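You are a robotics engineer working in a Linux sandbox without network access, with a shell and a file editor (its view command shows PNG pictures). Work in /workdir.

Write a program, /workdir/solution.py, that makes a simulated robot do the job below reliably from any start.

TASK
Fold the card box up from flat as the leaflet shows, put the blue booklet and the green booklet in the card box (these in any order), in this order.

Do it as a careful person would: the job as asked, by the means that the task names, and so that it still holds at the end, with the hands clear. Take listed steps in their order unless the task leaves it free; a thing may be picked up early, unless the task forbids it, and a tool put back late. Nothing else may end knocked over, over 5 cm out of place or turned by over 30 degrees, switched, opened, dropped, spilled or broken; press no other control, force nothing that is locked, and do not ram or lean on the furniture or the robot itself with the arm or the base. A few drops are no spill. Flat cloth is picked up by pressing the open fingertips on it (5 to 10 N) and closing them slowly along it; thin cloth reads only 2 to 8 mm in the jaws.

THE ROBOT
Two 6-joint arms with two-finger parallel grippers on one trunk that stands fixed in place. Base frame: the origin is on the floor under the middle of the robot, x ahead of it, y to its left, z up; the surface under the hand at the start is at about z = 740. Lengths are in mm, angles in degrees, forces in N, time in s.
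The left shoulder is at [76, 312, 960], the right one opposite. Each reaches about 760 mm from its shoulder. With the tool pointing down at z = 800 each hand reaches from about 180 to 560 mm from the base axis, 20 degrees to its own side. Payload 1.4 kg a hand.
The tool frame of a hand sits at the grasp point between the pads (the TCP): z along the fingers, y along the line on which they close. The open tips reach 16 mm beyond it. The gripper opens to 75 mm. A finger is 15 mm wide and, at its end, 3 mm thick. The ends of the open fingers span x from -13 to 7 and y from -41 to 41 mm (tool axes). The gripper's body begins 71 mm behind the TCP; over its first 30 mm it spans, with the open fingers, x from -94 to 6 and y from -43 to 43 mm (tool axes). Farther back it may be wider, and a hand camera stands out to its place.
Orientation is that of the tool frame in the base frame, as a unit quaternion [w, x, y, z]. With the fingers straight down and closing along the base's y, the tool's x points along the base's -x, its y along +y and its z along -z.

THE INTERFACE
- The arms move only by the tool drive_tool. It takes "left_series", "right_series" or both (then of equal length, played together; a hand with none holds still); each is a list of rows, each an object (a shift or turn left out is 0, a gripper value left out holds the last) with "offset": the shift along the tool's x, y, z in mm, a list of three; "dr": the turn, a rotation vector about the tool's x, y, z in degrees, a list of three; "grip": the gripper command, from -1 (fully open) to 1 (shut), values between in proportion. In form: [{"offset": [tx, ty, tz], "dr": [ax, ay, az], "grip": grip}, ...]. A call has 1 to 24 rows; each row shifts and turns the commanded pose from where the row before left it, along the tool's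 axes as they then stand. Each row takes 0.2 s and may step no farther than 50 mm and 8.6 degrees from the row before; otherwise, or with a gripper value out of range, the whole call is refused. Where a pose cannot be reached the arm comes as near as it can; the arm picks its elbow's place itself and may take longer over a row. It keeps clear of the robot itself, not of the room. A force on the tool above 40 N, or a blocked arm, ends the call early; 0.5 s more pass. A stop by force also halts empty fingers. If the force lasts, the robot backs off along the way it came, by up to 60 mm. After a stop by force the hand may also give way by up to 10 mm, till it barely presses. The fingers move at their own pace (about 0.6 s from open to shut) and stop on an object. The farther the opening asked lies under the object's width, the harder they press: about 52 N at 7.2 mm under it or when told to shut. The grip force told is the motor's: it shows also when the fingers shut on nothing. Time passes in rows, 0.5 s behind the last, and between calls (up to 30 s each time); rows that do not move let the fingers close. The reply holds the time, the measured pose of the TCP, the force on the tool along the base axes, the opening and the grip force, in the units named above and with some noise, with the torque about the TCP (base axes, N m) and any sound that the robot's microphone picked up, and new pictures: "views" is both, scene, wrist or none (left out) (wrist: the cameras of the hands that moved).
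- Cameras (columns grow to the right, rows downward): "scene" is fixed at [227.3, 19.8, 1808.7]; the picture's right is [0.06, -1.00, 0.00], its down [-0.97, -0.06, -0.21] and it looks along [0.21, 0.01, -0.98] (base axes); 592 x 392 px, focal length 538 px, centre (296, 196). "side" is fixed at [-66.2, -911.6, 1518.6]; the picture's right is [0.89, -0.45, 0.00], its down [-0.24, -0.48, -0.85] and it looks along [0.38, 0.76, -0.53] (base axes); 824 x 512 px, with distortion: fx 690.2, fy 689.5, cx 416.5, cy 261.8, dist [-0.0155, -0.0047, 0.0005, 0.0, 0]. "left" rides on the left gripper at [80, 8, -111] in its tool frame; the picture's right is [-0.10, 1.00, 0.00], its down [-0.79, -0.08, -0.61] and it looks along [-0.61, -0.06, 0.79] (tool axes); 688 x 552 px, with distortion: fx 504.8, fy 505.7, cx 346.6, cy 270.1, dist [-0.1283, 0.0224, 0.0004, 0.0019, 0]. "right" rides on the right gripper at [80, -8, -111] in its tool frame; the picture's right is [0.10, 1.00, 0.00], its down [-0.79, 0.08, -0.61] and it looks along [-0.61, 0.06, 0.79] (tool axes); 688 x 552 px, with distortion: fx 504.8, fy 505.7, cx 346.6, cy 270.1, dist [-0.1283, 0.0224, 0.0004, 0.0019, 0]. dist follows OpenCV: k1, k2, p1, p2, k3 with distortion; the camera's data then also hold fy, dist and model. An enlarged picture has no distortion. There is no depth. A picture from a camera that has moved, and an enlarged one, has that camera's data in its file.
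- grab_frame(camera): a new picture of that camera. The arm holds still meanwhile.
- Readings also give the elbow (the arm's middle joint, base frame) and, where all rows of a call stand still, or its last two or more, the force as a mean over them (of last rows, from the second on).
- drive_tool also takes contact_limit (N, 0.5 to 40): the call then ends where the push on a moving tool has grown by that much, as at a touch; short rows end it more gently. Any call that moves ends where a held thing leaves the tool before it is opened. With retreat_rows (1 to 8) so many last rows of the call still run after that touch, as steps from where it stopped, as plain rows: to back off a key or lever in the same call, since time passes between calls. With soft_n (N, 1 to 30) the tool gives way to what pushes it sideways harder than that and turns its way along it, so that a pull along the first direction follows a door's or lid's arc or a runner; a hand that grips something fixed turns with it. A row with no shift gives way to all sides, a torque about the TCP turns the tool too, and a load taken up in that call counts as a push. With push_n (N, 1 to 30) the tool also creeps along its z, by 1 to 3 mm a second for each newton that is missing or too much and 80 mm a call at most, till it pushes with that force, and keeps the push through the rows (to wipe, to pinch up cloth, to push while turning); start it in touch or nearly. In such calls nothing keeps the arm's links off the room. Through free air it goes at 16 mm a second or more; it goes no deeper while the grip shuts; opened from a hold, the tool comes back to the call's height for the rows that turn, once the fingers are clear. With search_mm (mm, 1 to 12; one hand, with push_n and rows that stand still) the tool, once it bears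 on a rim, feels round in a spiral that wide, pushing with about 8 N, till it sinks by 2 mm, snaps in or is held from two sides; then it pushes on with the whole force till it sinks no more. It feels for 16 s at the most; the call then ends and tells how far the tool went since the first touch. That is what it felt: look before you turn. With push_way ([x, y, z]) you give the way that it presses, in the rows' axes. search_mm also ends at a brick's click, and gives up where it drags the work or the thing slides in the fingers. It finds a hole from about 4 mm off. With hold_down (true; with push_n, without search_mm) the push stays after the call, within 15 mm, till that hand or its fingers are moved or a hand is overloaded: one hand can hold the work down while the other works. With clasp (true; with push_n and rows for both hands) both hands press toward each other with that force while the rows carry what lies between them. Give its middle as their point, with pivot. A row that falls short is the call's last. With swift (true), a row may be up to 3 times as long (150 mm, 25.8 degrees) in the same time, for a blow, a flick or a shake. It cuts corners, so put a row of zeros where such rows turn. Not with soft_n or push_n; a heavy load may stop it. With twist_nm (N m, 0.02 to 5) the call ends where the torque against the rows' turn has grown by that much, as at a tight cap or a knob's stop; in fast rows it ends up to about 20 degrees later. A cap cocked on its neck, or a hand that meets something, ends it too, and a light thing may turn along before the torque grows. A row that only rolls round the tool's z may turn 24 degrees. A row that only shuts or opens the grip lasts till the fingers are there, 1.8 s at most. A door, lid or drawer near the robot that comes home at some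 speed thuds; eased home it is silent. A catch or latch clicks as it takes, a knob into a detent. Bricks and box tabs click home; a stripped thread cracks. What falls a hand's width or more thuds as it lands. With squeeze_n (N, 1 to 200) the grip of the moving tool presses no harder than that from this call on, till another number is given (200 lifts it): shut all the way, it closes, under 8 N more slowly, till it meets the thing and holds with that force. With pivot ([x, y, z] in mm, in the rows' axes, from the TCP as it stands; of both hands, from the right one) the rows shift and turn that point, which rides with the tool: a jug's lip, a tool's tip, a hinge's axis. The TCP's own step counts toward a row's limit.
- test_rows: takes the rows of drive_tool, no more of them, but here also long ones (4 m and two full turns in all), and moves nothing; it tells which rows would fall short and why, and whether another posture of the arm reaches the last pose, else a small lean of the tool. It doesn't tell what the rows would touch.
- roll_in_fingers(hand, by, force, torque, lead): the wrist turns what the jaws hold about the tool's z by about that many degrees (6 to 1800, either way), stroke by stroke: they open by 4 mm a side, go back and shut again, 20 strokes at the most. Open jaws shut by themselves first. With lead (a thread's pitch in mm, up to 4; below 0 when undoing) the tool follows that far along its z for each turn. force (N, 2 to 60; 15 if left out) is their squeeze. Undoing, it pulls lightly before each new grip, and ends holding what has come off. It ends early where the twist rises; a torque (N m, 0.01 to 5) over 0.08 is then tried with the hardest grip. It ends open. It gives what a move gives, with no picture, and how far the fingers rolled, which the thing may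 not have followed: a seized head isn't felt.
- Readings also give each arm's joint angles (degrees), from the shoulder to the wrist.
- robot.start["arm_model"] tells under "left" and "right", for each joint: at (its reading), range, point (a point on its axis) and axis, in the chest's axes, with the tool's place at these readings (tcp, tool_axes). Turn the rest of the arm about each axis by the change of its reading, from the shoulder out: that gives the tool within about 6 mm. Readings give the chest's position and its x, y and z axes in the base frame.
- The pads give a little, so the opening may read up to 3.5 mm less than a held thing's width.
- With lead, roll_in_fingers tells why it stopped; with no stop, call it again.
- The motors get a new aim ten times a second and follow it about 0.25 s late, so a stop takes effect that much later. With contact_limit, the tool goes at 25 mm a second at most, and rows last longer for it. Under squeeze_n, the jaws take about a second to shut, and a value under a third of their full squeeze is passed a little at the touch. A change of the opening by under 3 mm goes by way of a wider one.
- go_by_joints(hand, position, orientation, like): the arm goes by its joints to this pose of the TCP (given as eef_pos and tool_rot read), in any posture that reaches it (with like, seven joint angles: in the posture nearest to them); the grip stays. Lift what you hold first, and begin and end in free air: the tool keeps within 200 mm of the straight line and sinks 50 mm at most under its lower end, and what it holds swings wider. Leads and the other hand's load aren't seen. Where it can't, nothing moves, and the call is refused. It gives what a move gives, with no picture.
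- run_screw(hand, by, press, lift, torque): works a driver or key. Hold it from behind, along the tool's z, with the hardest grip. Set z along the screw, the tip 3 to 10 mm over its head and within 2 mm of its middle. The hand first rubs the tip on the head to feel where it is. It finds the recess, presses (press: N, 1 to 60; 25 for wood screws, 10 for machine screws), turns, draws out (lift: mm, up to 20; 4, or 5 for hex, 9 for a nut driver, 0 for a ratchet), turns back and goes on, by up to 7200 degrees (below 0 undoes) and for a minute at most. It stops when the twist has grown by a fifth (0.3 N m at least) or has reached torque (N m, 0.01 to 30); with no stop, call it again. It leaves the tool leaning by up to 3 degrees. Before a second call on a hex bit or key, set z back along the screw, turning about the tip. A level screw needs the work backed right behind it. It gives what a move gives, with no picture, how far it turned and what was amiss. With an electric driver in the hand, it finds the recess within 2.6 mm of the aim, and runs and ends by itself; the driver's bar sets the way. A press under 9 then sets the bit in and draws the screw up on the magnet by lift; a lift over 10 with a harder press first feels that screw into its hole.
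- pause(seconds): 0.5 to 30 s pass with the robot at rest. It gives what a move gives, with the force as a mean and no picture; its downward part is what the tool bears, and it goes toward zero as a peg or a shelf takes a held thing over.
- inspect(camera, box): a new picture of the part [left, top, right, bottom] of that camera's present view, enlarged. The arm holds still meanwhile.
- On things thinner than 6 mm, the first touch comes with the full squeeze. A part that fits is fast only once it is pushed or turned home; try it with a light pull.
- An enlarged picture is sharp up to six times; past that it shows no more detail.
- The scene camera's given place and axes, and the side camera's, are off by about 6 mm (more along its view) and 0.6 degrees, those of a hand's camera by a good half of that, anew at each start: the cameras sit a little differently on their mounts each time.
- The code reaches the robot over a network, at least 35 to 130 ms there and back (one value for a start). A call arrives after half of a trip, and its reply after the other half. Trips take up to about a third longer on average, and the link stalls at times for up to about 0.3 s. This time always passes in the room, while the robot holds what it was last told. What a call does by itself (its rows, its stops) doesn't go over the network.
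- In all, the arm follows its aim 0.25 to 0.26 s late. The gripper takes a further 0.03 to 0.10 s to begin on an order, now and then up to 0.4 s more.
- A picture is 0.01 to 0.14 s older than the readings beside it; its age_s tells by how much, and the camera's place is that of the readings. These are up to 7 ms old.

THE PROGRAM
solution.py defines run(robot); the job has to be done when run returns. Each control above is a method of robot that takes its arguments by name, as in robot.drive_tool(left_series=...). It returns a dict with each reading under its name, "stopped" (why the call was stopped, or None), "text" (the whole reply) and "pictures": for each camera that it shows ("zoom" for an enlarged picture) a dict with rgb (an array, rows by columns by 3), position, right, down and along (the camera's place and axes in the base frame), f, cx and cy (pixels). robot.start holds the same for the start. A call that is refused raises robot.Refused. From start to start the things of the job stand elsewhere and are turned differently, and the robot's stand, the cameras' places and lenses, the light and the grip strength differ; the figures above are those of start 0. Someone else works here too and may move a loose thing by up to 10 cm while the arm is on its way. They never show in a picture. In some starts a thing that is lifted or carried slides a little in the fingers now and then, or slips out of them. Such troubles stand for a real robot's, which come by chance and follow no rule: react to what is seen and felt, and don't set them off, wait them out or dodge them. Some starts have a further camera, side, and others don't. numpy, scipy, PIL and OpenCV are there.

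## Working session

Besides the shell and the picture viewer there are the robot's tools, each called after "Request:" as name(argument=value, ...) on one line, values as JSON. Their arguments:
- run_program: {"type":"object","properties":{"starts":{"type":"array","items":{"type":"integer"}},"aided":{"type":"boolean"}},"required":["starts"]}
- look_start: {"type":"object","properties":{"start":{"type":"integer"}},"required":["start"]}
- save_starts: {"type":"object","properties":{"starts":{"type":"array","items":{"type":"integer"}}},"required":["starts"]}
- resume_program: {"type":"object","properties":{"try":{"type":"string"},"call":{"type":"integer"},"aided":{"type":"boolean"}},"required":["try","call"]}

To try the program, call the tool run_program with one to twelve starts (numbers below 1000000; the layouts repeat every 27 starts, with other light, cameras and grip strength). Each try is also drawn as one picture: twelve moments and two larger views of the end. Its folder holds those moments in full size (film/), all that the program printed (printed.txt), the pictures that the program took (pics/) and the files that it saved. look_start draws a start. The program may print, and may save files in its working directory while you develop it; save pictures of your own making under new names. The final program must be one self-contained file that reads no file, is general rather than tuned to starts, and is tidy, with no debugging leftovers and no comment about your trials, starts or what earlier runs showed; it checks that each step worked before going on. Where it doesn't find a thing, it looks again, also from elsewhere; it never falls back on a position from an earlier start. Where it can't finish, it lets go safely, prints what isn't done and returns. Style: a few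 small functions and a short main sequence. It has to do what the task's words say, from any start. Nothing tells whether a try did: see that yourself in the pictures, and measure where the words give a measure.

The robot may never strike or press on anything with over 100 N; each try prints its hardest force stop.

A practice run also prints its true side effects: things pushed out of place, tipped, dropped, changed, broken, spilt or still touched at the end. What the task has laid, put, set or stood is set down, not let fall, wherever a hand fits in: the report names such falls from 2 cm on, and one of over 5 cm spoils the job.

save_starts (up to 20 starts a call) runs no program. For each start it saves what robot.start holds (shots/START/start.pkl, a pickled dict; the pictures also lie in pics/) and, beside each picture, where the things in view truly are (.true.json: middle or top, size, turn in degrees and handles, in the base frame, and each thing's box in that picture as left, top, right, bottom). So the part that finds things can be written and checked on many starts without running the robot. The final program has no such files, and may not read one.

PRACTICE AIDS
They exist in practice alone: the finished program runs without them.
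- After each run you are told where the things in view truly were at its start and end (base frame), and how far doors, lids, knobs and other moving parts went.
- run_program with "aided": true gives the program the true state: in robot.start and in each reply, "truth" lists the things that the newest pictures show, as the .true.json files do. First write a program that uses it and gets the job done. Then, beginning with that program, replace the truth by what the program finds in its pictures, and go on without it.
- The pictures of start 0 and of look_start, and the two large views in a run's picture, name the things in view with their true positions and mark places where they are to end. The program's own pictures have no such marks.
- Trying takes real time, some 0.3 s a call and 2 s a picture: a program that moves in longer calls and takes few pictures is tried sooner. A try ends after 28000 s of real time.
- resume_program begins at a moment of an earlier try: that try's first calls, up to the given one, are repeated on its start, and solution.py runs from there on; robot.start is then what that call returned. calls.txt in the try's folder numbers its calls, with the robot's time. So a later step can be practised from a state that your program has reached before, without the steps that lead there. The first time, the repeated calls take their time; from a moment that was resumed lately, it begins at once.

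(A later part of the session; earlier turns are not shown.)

```bash
cd /workdir; cat p2.py; cat dev.py; cat lg.sh
```

```text
# ---------------------------------------------------------------------------------- the box's shape

def panel_outlines():
    """The outline of each panel of the flat blank, with the hinges that carry it, outermost first."""
    def mirrored(half):
        return half + [(-x, y) for x, y in half[::-1]]

    panels = [(mirrored([(WALL_X, -END_Y), (WALL_X, END_Y)]), [])]
    for wall, sx in WALL.items():
        long_hinge = (wall, 0, sx * WALL_X)
        edge = sx * (WALL_X + WALL_HEIGHT)
        panels.append(([(sx * WALL_X, -EAR_Y), (edge, -EAR_Y), (edge, EAR_Y), (sx * WALL_X, EAR_Y)], [long_hinge]))
        for end, sy in SIDE.items():
            ear = np.array([(63.5, 90), (107.2, 90), (105.5, 122), (92, 147), (69.3, 147), (63.5, 141)])
            panels.append((ear * [sx, sy], [(f'{end} {wall} ear', 1, sy * EAR_Y), long_hinge]))
    for end, sy in SIDE.items():
        hinges = []
        for name, half in (('outer', [(63, END_Y), (63, 141.2)]), ('top', [(59, 141.2), (59, 148.1)]),
                           ('inner', [(59, 148.1), (56, 194), (45, 194), (43, 197.3), (23, 197.3), (21, 194)])):
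            hinges = [(f'{end} {name}', 1, sy * half[0][1])] + hinges
            panels.append((np.array(mirrored(half)) * [1, sy], hinges))
    return [(np.array(outline, float), hinges) for outline, hinges in panels]


PANELS = panel_outlines()


def bend(points, axis, at, angle):
    """Turn points upwards about the crease that lies at this coordinate of the flat blank."""
    c, s = cos_sin(angle * np.sign(at))
    along, up, out = points[:, axis] - at, points[:, 2] - MID, points.copy()
    out[:, axis], out[:, 2] = at + along * c - up * s, MID + along * s + up * c
    return out


def box_frame(box):
    return np.array([box['x'], box['y'], BOARD_Z + box.get('z', 0)]), turn(0, 0, box['yaw'])


def folded(box, panel, points):
    """Where points of a flat panel are in the room. A box is a dict of its place and hinge angles."""
    for name, axis, at in PANELS[panel][1]:
        points = bend(points, axis, at, box.get(name, 0))
    if 'tilt' in box and ('back', 0, WALL_X) not in PANELS[panel][1]:  # all but the back wall is tipped up
        points = bend(points, 0, WALL_X, -box['tilt'])
    origin, axes = box_frame(box)
    return points @ axes.T + origin


def edge_samples(outline):
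    """Points about 4 mm apart on both faces of a panel's edge, each followed by one a step further."""
    samples = []
    for a, b in zip(outline, np.roll(outline, -1, 0)):
        length = np.linalg.norm(b - a)
        for s in np.linspace(2, length - 2, int(length / 4.5)):
            samples += [[*(a + (b - a) * t / length), z] for z in (0, 2 * MID) for t in (s, s + 1)]
    return np.array(samples)


SAMPLES = [edge_samples(outline) for outline, _ in PANELS]


# ------------------------------------------------------------------------------------------ seeing

class View:
    """A picture with its camera. A hand's camera is placed by its arm's errors."""

    def __init__(self, picture, arm=None, pose=None):
        self.picture, self.arm = picture, arm
        self.place = np.array(picture['position'], float)
        self.axes = np.array([picture['right'], picture['down'], picture['along']]).T
        if arm:
            self.joints = arm.joints_of(pose)
            self.mount = pose[1].T @ (self.place - pose[0]), pose[1].T @ self.axes
            self.set_error(arm.error)
        self.rgb = cv2.GaussianBlur(picture['rgb'].astype(np.float32), (0, 0), 1.0)
        self.light = self.rgb.sum(2) + 10
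        self.warmth = self.rgb[..., 0] - self.rgb[..., 2]
        self.tint = self.warmth / self.light
        self.card = (self.tint > 0.08) & (self.light > 130)
        self.board = (self.tint < 0.03) & (self.light > 70)

    def set_error(self, error):
        place, rot = self.arm.true_pose(self.joints, error)
        self.axes = rot @ self.mount[1] @ turn(*error[12:])
        self.place = place + rot @ self.mount[0] + self.axes @ error[9:12]

    def project(self, points):
        p, q = self.picture, (points - self.place) @ self.axes
        x, y = np.moveaxis(q[..., :2] / np.maximum(q[..., 2:], 1), -1, 0)
        k1, k2, p1, p2, k3 = p.get('dist', np.zeros(5))
        r = np.minimum(x * x + y * y, 1.5)
        gain = 1 + k1 * r + k2 * r ** 2 + k3 * r ** 3
        x, y = x * gain + 2 * p1 * x * y + p2 * (r + 2 * x * x), y * gain + p1 * (r + 2 * y * y) + 2 * p2 * x * y
        return np.stack([p['f'] * x + p['cx'], p.get('fy', p['f']) * y + p['cy']], -1)

    def on_level(self, pixels, z):
        """The points at this height that these pixels show."""
        p = self.picture
        lens = np.array([[p['f'], 0, p['cx']], [0, p.get('fy', p['f']), p['cy']], [0, 0, 1]])
        flat = cv2.undistortPoints(pixels.astype(float), lens, np.array(p.get('dist', np.zeros(5)), float))[:, 0]
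        rays = np.c_[flat, np.ones(len(flat))] @ self.axes.T
        return self.place + rays * (z - self.place[2]) / np.minimum(rays[:, 2:], -1e-3)

    def pixels_per_mm(self, box):
        return self.picture['f'] / np.linalg.norm(self.place - box_frame(box)[0])


def sample(image, pixels, order=1):
    return map_coordinates(image.astype(np.float32), [pixels[..., 1], pixels[..., 0]], order=order)


def with_normals(pixels):
    """Projected edge samples, without their followers but with unit vectors across the edge."""
    normal = (pixels[1::2] - pixels[::2])[:, ::-1] * [1, -1]
    return pixels[::2], normal / (np.linalg.norm(normal, axis=1)[:, None] + 1e-9)


class Silhouette:
    """The points of the box that lie on its outline in a view, and the edges that they match."""

    def __init__(self, view, box, margin=0):
        self.view = view
        mask = np.zeros([2 * (n + 2 * margin) for n in view.tint.shape], np.uint8)
        for i, (outline, _) in enumerate(PANELS):
            for z in (0, MID, 2 * MID):
                corners = np.c_[outline, np.full(len(outline), z)]
                ring = np.linspace(corners, np.roll(corners, -1, 0), 8, axis=1).reshape(-1, 3)
                pixels = np.clip(view.project(folded(box, i, ring)) + margin, -5000, 5000)
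                cv2.fillPoly(mask, [np.round(pixels * 16).astype(np.int32)], 1, shift=3)
        mask = cv2.morphologyEx(mask, cv2.MORPH_CLOSE, np.ones((5, 5), np.uint8))
        self.panel = np.concatenate([np.full(len(flat) // 2, i) for i, flat in enumerate(SAMPLES)])
        self.flat = np.concatenate(SAMPLES)[::2]
        points = np.concatenate([folded(box, i, flat) for i, flat in enumerate(SAMPLES)])
        self.pixel, normal = with_normals(view.project(points))
        covered = [sample(mask, 2 * (self.pixel + margin + normal * d), 0) for d in (-2.5, -1, 1, 2.5)]
        outward = covered[0] + covered[1] - covered[2] - covered[3]
        self.normal = normal * np.sign(outward)[:, None]
        behind = view.on_level(self.pixel[:, None], BOARD_Z)[:, 0]
        self.keep((abs(outward) == 2) & (behind < box.get('home', np.inf) + BOARD_END - 5))

    def keep(self, chosen):
        for name in ('panel', 'flat', 'pixel', 'normal'):
            setattr(self, name, getattr(self, name)[chosen])

    def points(self, box):
        points = np.zeros((len(self.flat), 3))
        for i in set(self.panel):
            points[self.panel == i] = folded(box, i, self.flat[self.panel == i])
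        return points

    def match(self, reach):
        """Move each point to the sharpest step from card to board nearby; drop those without."""
        steps = np.arange(-reach - 3, reach + 3.1, 0.5)
        line = self.pixel[:, None] + self.normal[:, None] * steps[:, None]
        tint, warmth, light = (sample(image, line) for image in (self.view.tint, self.view.warmth, self.view.light))
        inner, outer = slice(0, -12), slice(12, None)
        good = (tint[:, inner] - tint[:, outer] > 0.11) & (tint[:, inner] > 0.06) & (tint[:, outer] < 0.05)
        good &= (light[:, inner] > 110) & (light[:, outer] > 50)
        slope = (warmth[:, 4:-8] - warmth[:, 8:-4]) * good
        peak = np.clip(slope - 0.7 * slope.max(1, keepdims=True), 0, None)
        peak *= abs(np.arange(slope.shape[1]) - slope.argmax(1)[:, None]) <= 4
        self.pixel = self.pixel + self.normal * (peak @ steps[6:-6] / (peak.sum(1) + 1e-9))[:, None]
        self.keep(slope.max(1) > 3)
        return self

    def misses(self, box):
        return ((self.view.project(self.points(box)) - self.pixel) * self.normal).sum(1)


def slide_box(view, box, reach):
    """Slide the box over the board to where most of its outline lies between card and board."""
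    scale = view.pixels_per_mm(box)
    outline = Silhouette(view, box, int(reach * scale))
    outline.keep(slice(None, None, max(1, len(outline.flat) // 200)))
    grid = np.arange(-reach, reach + 1, 4)
    shifts = np.stack(np.meshgrid(grid, grid, 0), -1).reshape(-1, 1, 3)
    pixels, step = view.project(outline.points(box) + shifts), (1 + 3.5 * scale) * outline.normal
    score = (sample(view.card, pixels - step, 0) * sample(view.board, pixels + step, 0)).sum(1)
    x, y, _ = shifts[(score - 0.01 * np.linalg.norm(shifts[:, 0], axis=1)).argmax(), 0]
    return {**box, 'x': box['x'] + x, 'y': box['y'] + y}


def fit_box(view, box, spread, reach):
    """Fit the box's values named in spread to a view. Also gives the number of points that agree."""
    box = slide_box(view, box, reach)
    names, scale = list(spread), np.array(list(spread.values()), float)
    first, values = np.array([box.get(n, 0) for n in names], float), np.zeros(len(names))
    state = lambda v: {**box, **dict(zip(names, first + v * scale))}
    for width in np.array([10, 7.5, 5, 3, 1]) * max(0.8, view.pixels_per_mm(box)) + 1.5:
        outline = Silhouette(view, state(values)).match(width)
        if len(outline.flat) < 20:
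            return box, 0
        values = robust_fit(lambda v: outline.misses(state(v)) / max(1.5, width / 3), values)
    return state(values), int((abs(outline.misses(state(values))) < 1.5).sum())


def robust_fit(misses, values):
    """Least squares that tolerates stray misses; the values are expected to be about 0 +- 1."""
    weight = 1
    for _ in range(3):
        values = least_squares(lambda v: np.r_[misses(v) * weight, v], values, method='lm', max_nfev=60).x
        weight = 1 / np.sqrt(1 + (2 * misses(values)) ** 2)
    return values


def fit_arm(arm, views, box, touches=()):
    """Find the arm's errors from its views of the flat blank (the last is new) and its touches on it."""
    def misses(values):
        error = values * arm.ERROR_SPREAD
        for view in views:
            view.set_error(error)
        tips = [place + rot @ TIP for place, rot in (arm.true_pose(joints, error) for joints in touches)]
        heights = np.repeat([tip[2] - BOARD_Z - 2 * MID for tip in tips], 60) / 4
        return np.concatenate([outline.misses(box) / noise for outline in outlines] + [heights])

    seen = slide_box(views[-1], box, 72 if len(views) == 1 else 32)
    for width in (24, 16, 10, 6, 3):
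        outlines = [Silhouette(view, box).match(min(width, 6)) for view in views[:-1]]
        outlines.append(Silhouette(views[-1], seen).match(width))
        noise, seen = max(2, width / 3), box
        values = robust_fit(misses, arm.error / arm.ERROR_SPREAD)
        arm.error = values * arm.ERROR_SPREAD
        misses(values)
    return [int((abs(outline.misses(box)) < 2).sum()) for outline in outlines]


def find_cover(view, colour, near, within):
    """The middle of a booklet's cover and the direction of its short side, or None."""
    red, green, blue = np.moveaxis(view.rgb, -1, 0) / view.light
    vivid = blue - 1.6 * green + 0.6 * red if colour == 'blue' else green - np.maximum(red, blue)
    gap = np.ones((int(4 * view.picture['f'] / np.linalg.norm(view.place - near)) * 2 + 1,) * 2, np.uint8)
    best, least = None, 30
    for level in np.arange(0.01, 0.13, 0.01):
        mask = cv2.morphologyEx(np.uint8((vivid > level) & (view.light > 25)), cv2.MORPH_OPEN, np.ones((3, 3)))
        mask = cv2.morphologyEx(mask, cv2.MORPH_CLOSE, gap)
        for contour in cv2.findContours(mask, cv2.RETR_EXTERNAL, cv2.CHAIN_APPROX_SIMPLE)[0]:
            if cv2.contourArea(contour) < 300:
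                continue
            points = view.on_level(contour, BOARD_Z + BOOKLET[2])[:, :2].astype(np.float32)
            middle, size, yaw = cv2.minAreaRect(points)
            misfit = abs(np.sort(size) - BOOKLET[1::-1]).sum() + 100 * (1 - cv2.contourArea(points) / np.prod(size))
            if misfit < least and np.linalg.norm(middle - near[:2]) < within:
                best, least = (np.array([*middle, BOARD_Z + BOOKLET[2]]), yaw + 90 * (size[0] > size[1])), misfit
    return best


def measure_hinge(view, box, hinge, angles):
    """The angle, among these, at which the free edges of the hinge's panel fall on edges in the picture."""
    panel = next(i for i, (_, hinges) in enumerate(PANELS) if hinges and hinges[0][0] == hinge)
    _, axis, at = PANELS[panel][1][0]
    flat = SAMPLES[panel].reshape(-1, 2, 3)
    flat, shade = flat[abs(flat[:, 0, axis] - at) > 8].reshape(-1, 3), np.log(view.light)

    def strength(angle):
        pixel, normal = with_normals(view.project(folded({**box, hinge: angle}, panel, flat)))
        line = sample(shade, pixel[:, None] + normal[:, None] * np.arange(-5, 6)[:, None])
        return np.log(0.03 + abs(line[:, 3:] - line[:, :-3]).max(1) * (line.min(1) > 0)).mean()

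    return max(angles, key=strength)


# ================= dev wrapper
import sys, pickle, time, builtins
np.set_printoptions(linewidth=200,formatter={'float':lambda x:'%g'%(round(x,1)+0)})
_f=open('log.txt','w'); TR={}; N=[0]; HIST={}; OFF=[None]; SEEN={}; VIEWS=[]; PICS=[0]; ASKED={}
def log(*a): _f.write(' '.join(map(str,a))+'\n'); _f.flush()
def print(*a): log('PRINT',*a); builtins.print(*a)
def _who():
    f=sys._getframe(2)
    while f.f_code.co_name in ('call','play','move','jaws','jump','view','pause','scene','_call','_move','_wrap','see','<lambda>'): f=f.f_back
    return '%s:%d'%(f.f_code.co_name[:9],f.f_lineno-f.f_code.co_firstlineno)
def _ang():
    o=[''.join(w[0] for w in n.split()[2:])+'%d'%t['now'] for n,t in TR.items() if 'now' in t and abs(t['now'])>1.5 and abs(t['now']-SEEN.get(n,0))>1.5]
    SEEN.update({n:t['now'] for n,t in TR.items() if 'now' in t and abs(t['now']-SEEN.get(n,0))>1.5})
    return ' '.join(o)
def _err(cell):
    b=TR.get('card box')
    if not b or OFF[0] is None: return ''
    c0,y0,m0,my0=OFF[0]; p=turn(0,0,my0-y0)@(np.array(b['centre'])-c0)+m0
    return 'box%s'%np.array([p[0]-cell.box['x'],p[1]-cell.box['y'],b['yaw']+90-y0+my0-cell.box['yaw']]).round(1)+(' t%d'%b['tilt'] if b['tilt']>1 else '')
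_c=Cell.call
def _call(s,control,**k):
    st={a:b for a,b in s.__dict__.items() if a not in('robot','hands','reply')}
    HIST[N[0]]=pickle.dumps((N[0],st,[{a:[tuple(x) for x in b] if a=='put_down' else ASKED.get(h.name,b) if a=='asked' else b for a,b in h.__dict__.items() if a not in('cell','arm')} for h in s.hands],[h.arm.__dict__ for h in s.hands],OFF[0]))
    r=_c(s,control,**k); N[0]+=1; PICS[0]+=control=='grab_frame'
    ASKED.update({h.name:h.asked for h in s.hands})
    for t in r.get('truth',[]): TR[t['name']]=t
    for l in r['text'].split('\n'):
        if not re.match(r'taken|stops so far|time_s|(left|right)_|chest|stopped: None|\w+ joints allow|.*times; it has|truth|head pan',l) and l.strip(): log('   NOTE',N[0],l[:150])
    if r['stopped']: log('   STOP',N[0],r['stopped'][:70])
    return r
Cell.call=_call
def _line(h,aim=None):
    o=[N[0],_who(),h.name[0]]
    if aim is not None:
        w=h.where(aim.tip); o+=[w.round(),'e',(w-aim.place).round()]
    log(*o,'op%.1f'%h.opening(),_ang(),_err(h.cell))
_m=Cell.move
def _move(s,ways,step=15):
    _m(s,ways,step)
    for h,a in ways.items(): _line(h,a[-1])
Cell.move=_move
_j=Hand.jump
def _wrap(h,aim): _j(h,aim); _line(h,aim)
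Hand.jump=_wrap
_w=Hand.jaws
def _wrap(h,*a,**k): _w(h,*a,**k); _line(h)
Hand.jaws=_wrap
_fb=fit_box; FITS=[]
def fit_box(view,box,spread,reach):
    b,n=_fb(view,box,spread,reach); FITS.append((n,b,view,spread)); return b,n
def _fitlog():
    if not FITS: return
    n,b,view,spread=max(FITS,key=lambda f:f[0]); full=lambda k:'card box '+k+('' if 'ear' in k else ' wall' if k.split()[-1]!='top' else '')
    tr=lambda k: TR.get(full('back' if k=='tilt' else k).replace(' top',' wall top'),{}).get('now',np.nan)
    log(N[0],'FIT n',[f[0] for f in FITS],' '.join('%s %.1f/%.1f'%(k,b.get(k,0),tr(k)) for k in spread if k not in('x','y','yaw','z')),np.array([b['x'],b['y'],b['yaw']]),_err(type('o',(),{'box':b})))
    VIEWS.append((N[0],PICS[0],view.place,view.axes,dict(b),{k:t.get('now') for k,t in TR.items() if 'now' in t})); FITS.clear()
_see=see
def see(*a):
    try: return _see(*a)
    finally: _fitlog()
_fa=fit_arm
def fit_arm(arm,views,box,touches=()):
    e=arm.error; n=_fa(arm,views,box,touches)
    if touches: p,R=arm.true_pose(touches[0],e); q,Q=arm.true_pose(touches[0]); log('ARM',n,arm.error,'touch %.1f>%.1f'%((p+R@TIP)[2]-754.8,(q+Q@TIP)[2]-754.8))
    return n
_mh=measure_hinge
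def measure_hinge(view,box,hinge,angles):
    a=_mh(view,box,hinge,angles); log(N[0],'HINGE',hinge,a,'/',TR.get('card box '+hinge,{}).get('now')); return a
_fn=locate
def locate(cell):
    try: d=_fn(cell)
    finally: _fitlog()
    t=TR.get('card box'); b=cell.box
    if t and OFF[0] is None: OFF[0]=(np.array(t['centre']),t['yaw']+90,np.array([b['x'],b['y'],753]),b['yaw']); log('TRUE',np.array(t['centre']))
    return d
_fc=find_cover
def find_cover(view,colour,near,within):
    f=_fc(view,colour,near,within); t=TR.get(colour+' booklet')
    if f and t and OFF[0]:
        c0,y0,m0,my0=OFF[0]; p=turn(0,0,my0-y0)@(np.array(t['centre'])-c0)+m0; log(N[0],'COVER',colour,f[0],'err',(p-f[0])[:2],round((t['yaw']-f[1]+90)%180-90),'z',t['centre'][2],'tilt',t['tilt'])
    else: log(N[0],'COVER',colour,f)
    VIEWS.append((N[0],PICS[0],view.place,view.axes,(colour,near,within),t))
    return f
def _final():
    o=[''.join(w[0] for w in n.split()[2:])+'%d'%t['now'] for n,t in TR.items() if 'now' in t and not 76<t['now']<102]
    b=TR.get('card box')
    return ' '.join(o)+' '+' '.join(str(np.array(TR[c+' booklet']['centre'])-b['centre']) for c in ('blue','green') if c+' booklet' in TR)
def restore(robot,state):
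    n,st,hs,arms,OFF[0]=pickle.loads(state); N[0]=n; c=Cell.__new__(Cell); c.__dict__.update(st); c.robot=robot; c.reply=robot.start; H=[]
    for d,a in zip(hs,arms):
        h=Hand.__new__(Hand); h.__dict__.update(d); h.cell=c; h.put_down=[Aim(*x) for x in h.put_down]; h.arm=Arm.__new__(Arm); h.arm.__dict__.update(a); H.append(h)
    c.hands=tuple(H); return c
_run=run; STATE=None
def run(robot):
    for t in robot.start.get('truth',[]): TR[t['name']]=t
    try:
        if STATE:
            c=restore(robot,STATE)
            try: resumed(c,*c.hands)
            except Failed as e: print('Not done:',e)
        else: _run(robot)
    finally: pickle.dump(VIEWS,open('views.pkl','wb')); pickle.dump(HIST,open('hist.pkl','wb')); log('END',N[0],_final())
#!/bin/bash
# lg.sh RUN [n] : short summary of each start of a run
for d in /workdir/runs/$1*; do echo "== $(basename $d) $(grep TRUE $d/log.txt) $(grep END $d/log.txt)"; grep -E "NOTE|STOP|PRINT" $d/log.txt | cut -c1-170; grep -A12 Traceback $d/printed.txt | tail -4; [ -n "$2" ] && tail -n $2 $d/log.txt | cut -c1-140; done
```

```bash
cd /workdir; grep -nE "sweep_fla|roll_flap|steady|press_rid|NOTE|STOP|PRINT" runs/066_start8/log.txt | sed -n 1,70p | cut -c1-150
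```

```text
48:68 steady:4 r [-49 30 24] e [10 -2 2] op2.1 fw95 box[11.7 -2.2 0.1]
52:74 steady:4 r [-72 32 21] e [-2 3 1] op2.0 fw65 box[-0.1 -0.8 0.2]
71:95 steady:4 r [-60 30 23] e [2 -2 1] op2.1 fw87 rbe-10 box[2.7 0.3 0.7]
91:115 sweep_fla:3 l [-24 216 39] e [1 0 3] op0.2  box[-0.5 -0.8 0.2]
92:116 sweep_fla:4 r [-72 33 77] e [-2 3 -3] op2.0 fw47 box[-6.5 -4.8 -0.8] t20
93:117 sweep_fla:6 l [-25 182 28] e [0 2 0] op0.2 low1 box[-6.5 -5.8 -0.8] t20
94:118 sweep_fla:7 r [-65 32 23] e [-2 2 1] op2.0 fw84 low14 lwt8 liw7 box[-0.5 -2.8 0.2]
95:118 sweep_fla:7 l [-22 176 29] e [3 3 0] op0.2  box[-0.5 -2.8 0.2]
96:119 sweep_fla:10 l [-23 133 72] e [2 -2 0] op0.2 low52 box[-0.5 -2.8 0.2]
97:120 sweep_fla:13 l [-26 133 74] e [-1 -2 2] op50.1 low58 lwt6 liw5 box[-0.5 -0.4 0.2]
98:121 sweep_fla:14 l [-25 93 84] e [0 -3 1] op50.1 lfe88 low85 box[-0.5 -0.4 0.2]
99:122 steady:4 r [-62 30 23] e [-1 0 1] op2.0 fw89 box[-0.5 -0.4 0.2]
100:123 sweep_fla:16 l [-25 78 82] e [0 0 0] op50.1 low90 lwt12 liw9 lbe90 box[-0.5 -0.4 0.2]
101:124 sweep_fla:17 l [-25 65 73] e [0 0 2] op50.2 lwt32 liw13 box[-0.5 -0.4 0.2]
102:125 steady:4 r [-61 30 25] e [1 0 2] op2.0  box[-0.5 -1.4 0.2]
103:126 roll_flap:6 l [-25 90 37] e [0 -6 4] op42.0 lwt43 box[-0.5 -1.4 0.2]
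104:127 roll_flap:6 l [-25 90 37] e [0 -6 4] op34.1 lwt47 liw11 box[0.5 -2.4 0.2]
105:128 roll_flap:6 l [-24 91 33] e [1 -5 0] op27.8 lwt61 box[0.5 -2.4 0.2]
106:129 roll_flap:6 l [-24 93 24] e [1 -3 -6] op25.1 lwt98 box[0.5 -2.4 0.2]
107:131 roll_flap:8 l [-26 91 28] e [-1 -5 2] op38.5  box[0.5 -2.4 0.2]
108:132 roll_flap:10 l [-24 79 29] e [1 -4 3] op29.7 liw53 box[0.5 -2.4 0.2]
109:133 roll_flap:11 l [-23 80 27] e [2 -7 1] op25.9 liw57 box[0.5 -2.4 0.2]
110:134 roll_flap:12 l op8.9 lwt70 liw109 box[0.5 -2.4 0.2]
111:135 roll_flap:15 l [-24 85 26] e [1 -5 -1] op9.9 lwt74 liw105 box[0.5 -2.4 0.2]
112:   NOTE 136 heard: click, click
113:136 roll_flap:15 l [-20 82 26] e [5 -8 0] op12.4 lwt80 liw100 box[3.5 -5.4 -0.8]
114:137 roll_flap:16 l op22.1  box[3.5 -5.4 -0.8]
115:138 roll_flap:17 l [-25 88 97] e [0 0 -3] op22.5  box[3.5 -4.4 -0.8]
125:149 steady:4 l [-63 32 22] e [0 1 -1] op2.1  box[-1.2 -2 -0.8]
126:150 steady:4 l [-63 32 21] e [-2 0 -2] op2.1 fw87 box[-1.2 -2 -0.8]
146:170 sweep_fla:3 r [-26 216 35] e [-1 0 -1] op0.3  box[0.3 2.3 -0.6]
147:171 sweep_fla:4 l [-73 36 78] e [-3 2 -3] op2.1 fw83 box[-8.7 3.4 -0.6] t17
148:172 sweep_fla:6 r [-24 181 25] e [1 1 -3] op0.3  box[-8.7 3.4 -0.6] t17
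149:173 sweep_fla:7 l [-68 40 18] e [-4 5 -5] op2.1 row12 rwt5 riw5 box[-4.7 6.4 -0.6] t2
150:173 sweep_fla:7 r [-24 174 29] e [1 1 0] op0.3  box[-4.7 6.4 -0.6] t2
151:174 sweep_fla:10 r [-24 135 70] e [1 0 -2] op0.3 row46 rwt8 riw7 box[-4.7 7.4 -0.6] t2
152:175 sweep_fla:13 r [-25 132 73] e [0 -3 1] op50.4 row55 rwt5 riw4 box[-4.7 1.2 -0.6] t2
153:176 sweep_fla:14 r [-25 94 82] e [0 -2 -1] op50.4 row83 box[-4.7 2.2 -0.6]
154:177 steady:4 l [-65 40 17] e [-4 4 -5] op2.1 fw88 row80 box[-3.7 6.2 -0.6] t2
155:178 sweep_fla:16 r [-24 78 81] e [1 0 -1] op50.3 rfe90 row90 rwt7 rbe90 box[-3.7 7.2 -0.6] t2
156:179 sweep_fla:17 r [-23 66 72] e [2 1 1] op50.5 rwt20 riw12 box[-2.6 13.2 -0.6]
157:180 steady:4 l [-62 53 18] e [-1 8 -5] op2.1 rwt12 riw5 box[-1.6 20.2 -0.6]
158:181 roll_flap:6 r [-23 95 32] e [2 -1 -1] op42.6  box[-1.6 24.2 -0.6]
159:182 roll_flap:6 r [-27 98 23] e [-2 2 -10] op34.5 row86 rwt6 box[-1.6 23.2 -0.6]
160:183 roll_flap:6 r [-32 106 8] e [-7 10 -25] op27.3 rfe88 row65 rbe87 box[-1.6 23.2 -0.6]
161:184 roll_flap:6 r [-34 108 1] e [-9 12 -29] op23.9 row59 box[-1.6 23.2 -0.6]
162:186 roll_flap:8 r [-29 108 21] e [-4 12 -5] op38.2 rfe90 row90 rwt9 riw3 rbe90 box[1.4 26.2 0.4]
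163:187 roll_flap:10 r [-27 96 25] e [-2 13 -1] op25.5 rwt17 riw7 box[1.4 27.2 0.4]
164:188 roll_flap:11 r [-27 96 25] e [-2 9 -1] op25.6  box[1.4 27.2 0.4]
165:189 roll_flap:12 r op0.0 rwt15 box[1.4 27.2 0.4]
166:190 roll_flap:15 r [-23 92 16] e [2 2 -5] op0.0 rwt27 riw12 box[1.4 27.2 0.4]
167:191 roll_flap:15 r [-23 93 16] e [2 3 0] op0.0 rwt39 box[1.4 28.2 0.4]
168:192 roll_flap:16 r op21.5 rwt34 riw2 rbe91 box[1.4 28.2 0.4]
169:193 roll_flap:17 r [-25 92 96] e [0 4 -4] op22.2 row76 rwt18 rbe88 box[1.4 26.2 0.4]
170:194 press_rid:3 r [-9 87 102] e [1 1 -3] op22.2 rfe88 box[1.4 25.2 0.4]
171:195 press_rid:4 r [-6 84 72] e [4 -2 10] op0.0 row83 rwt23 box[1.4 26.2 0.4]
172:196 press_rid:7 r [-9 92 43] e [1 6 -9] op0.0 rwt16 box[0.4 25.2 0.4]
173:197 press_rid:7 r [-19 104 16] e [-9 18 -36] op0.0 row51 box[0.4 25.2 0.4]
174:198 press_rid:7 r [-21 109 6] e [-11 23 -46] op0.0  box[0.4 24.2 0.4]
175:199 press_rid:7 r [-21 109 6] e [-11 23 -46] op0.0  box[0.4 24.2 0.4]
176:200 press_rid:8 r [-10 91 98] e [0 5 -7] op0.0 row79 rwt18 box[1.4 20.2 0.4] t2
177:201 press_rid:3 r [23 86 106] e [-2 0 1] op0.0 rwt20 riw3 box[2.4 20.2 0.4] t2
178:202 press_rid:4 r [27 84 71] e [2 -2 9] op0.0 row87 box[2.4 21.2 0.4]
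179:203 press_rid:7 r [26 90 47] e [1 4 -5] op0.0 rwt16 box[1.4 23.2 0.4]
180:204 press_rid:7 r [15 105 12] e [-10 19 -40] op0.0 row51 box[1.4 23.2 0.4]
181:205 press_rid:7 r [12 107 5] e [-13 21 -47] op0.0  box[1.4 23.2 0.4]
182:206 press_rid:7 r [12 107 5] e [-13 21 -47] op0.0  box[1.4 23.2 0.4]
183:207 press_rid:8 r [26 90 97] e [1 4 -8] op0.0 row80 rwt18 box[4.4 20.2 0.4] t2
184:PRINT Trying to close the right end: the tabs of the right end have not clicked
198:222 steady:4 l [-61 33 23] e [3 1 0] op2.0  box[2.2 -2.4 -1.2]
```

```bash
cd /workdir; grep -nE "sweep_fla|roll_flap|steady|press_rid|NOTE|STOP|PRINT" runs/066_start5/log.txt | sed -n 4,70p | cut -c1-150
```

```text
103:126 sweep_fla:3 l [-25 216 38] e [0 0 2] op0.0  box[0.4 -3 -0.3]
104:127 sweep_fla:4 r [-73 30 76] e [-2 2 -5] op2.0 fw47 box[-5.7 -6.9 -0.3] t20
105:128 sweep_fla:6 l [-25 182 25] e [0 2 -3] op0.0 low1 box[-5.7 -8.9 -0.3] t20
106:129 sweep_fla:7 r [-64 30 28] e [0 2 6] op2.0 fw83 low11 lwt9 liw8 box[1.3 -6 -0.3]
107:129 sweep_fla:7 l [-22 177 27] e [3 4 -2] op0.0  box[1.3 -6 -0.3]
108:130 sweep_fla:10 l [-24 136 70] e [1 1 -2] op0.0 low47 box[1.3 -6 -0.3]
109:131 sweep_fla:13 l [-25 134 73] e [0 -1 1] op49.7 low54 lwt6 liw5 box[1.3 -4 -0.3]
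110:132 sweep_fla:14 l [-25 93 84] e [0 -3 1] op49.7 lfe88 low82 lbe89 box[1.3 -4 -0.3]
111:133 steady:4 r [-61 28 28] e [0 0 6] op2.0 fw89 box[1.3 -4 -0.3]
112:134 sweep_fla:16 l [-25 76 83] e [0 -2 1] op49.7 lfe90 low90 lwt10 liw8 box[1.3 -4 -0.3]
113:135 sweep_fla:17 l [-25 64 76] e [0 -1 5] op49.9 lwt27 liw13 box[1.3 -4 -0.3]
114:136 steady:4 r [-59 28 30] e [2 0 8] op2.0  box[1.3 -4 -0.3]
115:137 roll_flap:6 l [-24 89 38] e [1 -7 5] op41.9 lwt41 box[1.3 -4 -0.3]
116:138 roll_flap:6 l [-24 87 39] e [1 -9 6] op34.4 lwt45 liw11 box[1.3 -4 -0.3]
117:139 roll_flap:6 l [-24 88 36] e [1 -8 3] op27.9 lwt57 box[1.3 -5 -0.3]
118:140 roll_flap:6 l [-24 90 26] e [1 -6 -4] op24.1 lwt99 box[1.3 -5 -0.3]
119:142 roll_flap:8 l [-27 90 29] e [-2 -6 3] op38.6 liw14 box[1.3 -4 -0.3]
120:143 roll_flap:10 l [-25 76 26] e [0 -7 0] op25.7 liw57 box[1.3 -4 -0.3]
121:144 roll_flap:11 l [-25 78 27] e [0 -9 1] op25.7  box[1.3 -4 -0.3]
122:145 roll_flap:12 l op8.5 lwt72 liw107 box[1.3 -4 -0.3]
123:146 roll_flap:15 l [-24 82 26] e [1 -8 -1] op9.4 lwt76 liw104 box[2.3 -5 -0.3]
124:   NOTE 147 heard: click, click
125:147 roll_flap:15 l [-20 80 26] e [5 -10 0] op11.4 lwt81 liw99 box[5.3 -7 -1.3]
126:   NOTE 148 stopped in row 1 (left hand): the force on the tool passed its limit at 40 N (the readings are from after the stop); the commanded pos
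127:   STOP 148 stopped in row 1 (left hand): the force on the tool passed its limit a
128:148 roll_flap:16 l op26.3  box[5.3 -7 -1.3]
129:149 roll_flap:17 l [-24 89 95] e [1 1 -5] op26.3 liw97 box[5.3 -7 -1.3]
139:160 steady:4 l [-62 32 23] e [1 0 1] op1.9  box[0.3 -2.5 -0.5]
140:161 steady:4 l [-61 32 23] e [1 1 0] op1.9 fw88 box[0.3 -3.5 -0.5]
160:181 sweep_fla:3 r [-25 216 38] e [0 0 2] op0.0  box[-1.1 3.6 -0.4]
161:182 sweep_fla:4 l [-72 40 78] e [-2 1 -3] op1.9 fw84 box[-5.1 6.7 -0.4] t17
162:183 sweep_fla:6 r [-26 181 25] e [-1 1 -3] op0.0  box[-5.1 6.7 -0.4] t17
163:184 sweep_fla:7 l [-66 38 23] e [-3 0 0] op1.9 row18 rwt8 riw7 box[-3.1 2.6 -0.4]
164:184 sweep_fla:7 r [-25 173 29] e [0 0 0] op0.0  box[-3.1 2.6 -0.4]
165:185 sweep_fla:10 r [-25 135 71] e [0 0 -1] op0.0 row52 box[-3.1 2.6 -0.4]
166:186 sweep_fla:13 r [-25 133 75] e [0 -2 3] op50.0 row58 rwt6 riw5 box[-3.1 2.7 -0.4]
167:187 sweep_fla:14 r [-26 93 84] e [-1 -3 1] op50.0 rfe88 row84 box[-3.1 2.7 -0.4]
168:188 steady:4 l [-63 39 23] e [-2 0 0] op1.9 fw90 box[-3.1 2.7 -0.4]
169:189 sweep_fla:16 r [-25 79 82] e [0 1 0] op50.0 row90 rwt10 riw8 box[-3.1 2.7 -0.4]
170:190 sweep_fla:17 r [-25 65 74] e [0 0 3] op50.0 rwt33 riw13 box[-3.1 2.7 -0.4]
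171:191 steady:4 l [-62 38 24] e [-1 -1 1] op1.9  box[-3.1 2.7 -0.4]
172:192 roll_flap:6 r [-25 91 37] e [0 -5 4] op42.3 rwt45 box[-3.1 2.7 -0.4]
173:193 roll_flap:6 r [-24 90 37] e [1 -6 4] op34.5 rwt50 box[-3.1 3.7 -0.4]
174:194 roll_flap:6 r [-24 90 35] e [1 -6 2] op27.2 rwt61 riw9 box[-3.1 3.7 -0.4]
175:195 roll_flap:6 r [-24 92 26] e [1 -4 -4] op24.6 rwt99 box[-3.1 3.7 -0.4]
176:197 roll_flap:8 r [-26 91 29] e [-1 -5 3] op38.3 riw15 box[-3.1 3.7 -0.4]
177:198 roll_flap:10 r [-25 78 28] e [0 -5 2] op25.6 riw57 box[-3.1 3.7 -0.4]
178:199 roll_flap:11 r [-24 80 28] e [1 -7 2] op25.6  box[-3.1 3.7 -0.4]
179:200 roll_flap:12 r op8.7 rwt75 riw104 box[-3.1 4.7 -0.4]
180:   NOTE 201 heard: click, click
181:201 roll_flap:15 r [-23 83 27] e [2 -7 -1] op9.6 rwt79 riw101 box[-1.1 5.7 -0.4]
182:202 roll_flap:16 r op22.1 riw99 box[-1.1 5.7 -0.4]
183:203 roll_flap:17 r [-26 90 96] e [-1 2 -4] op22.2  box[-1.1 5.7 -0.4]
```

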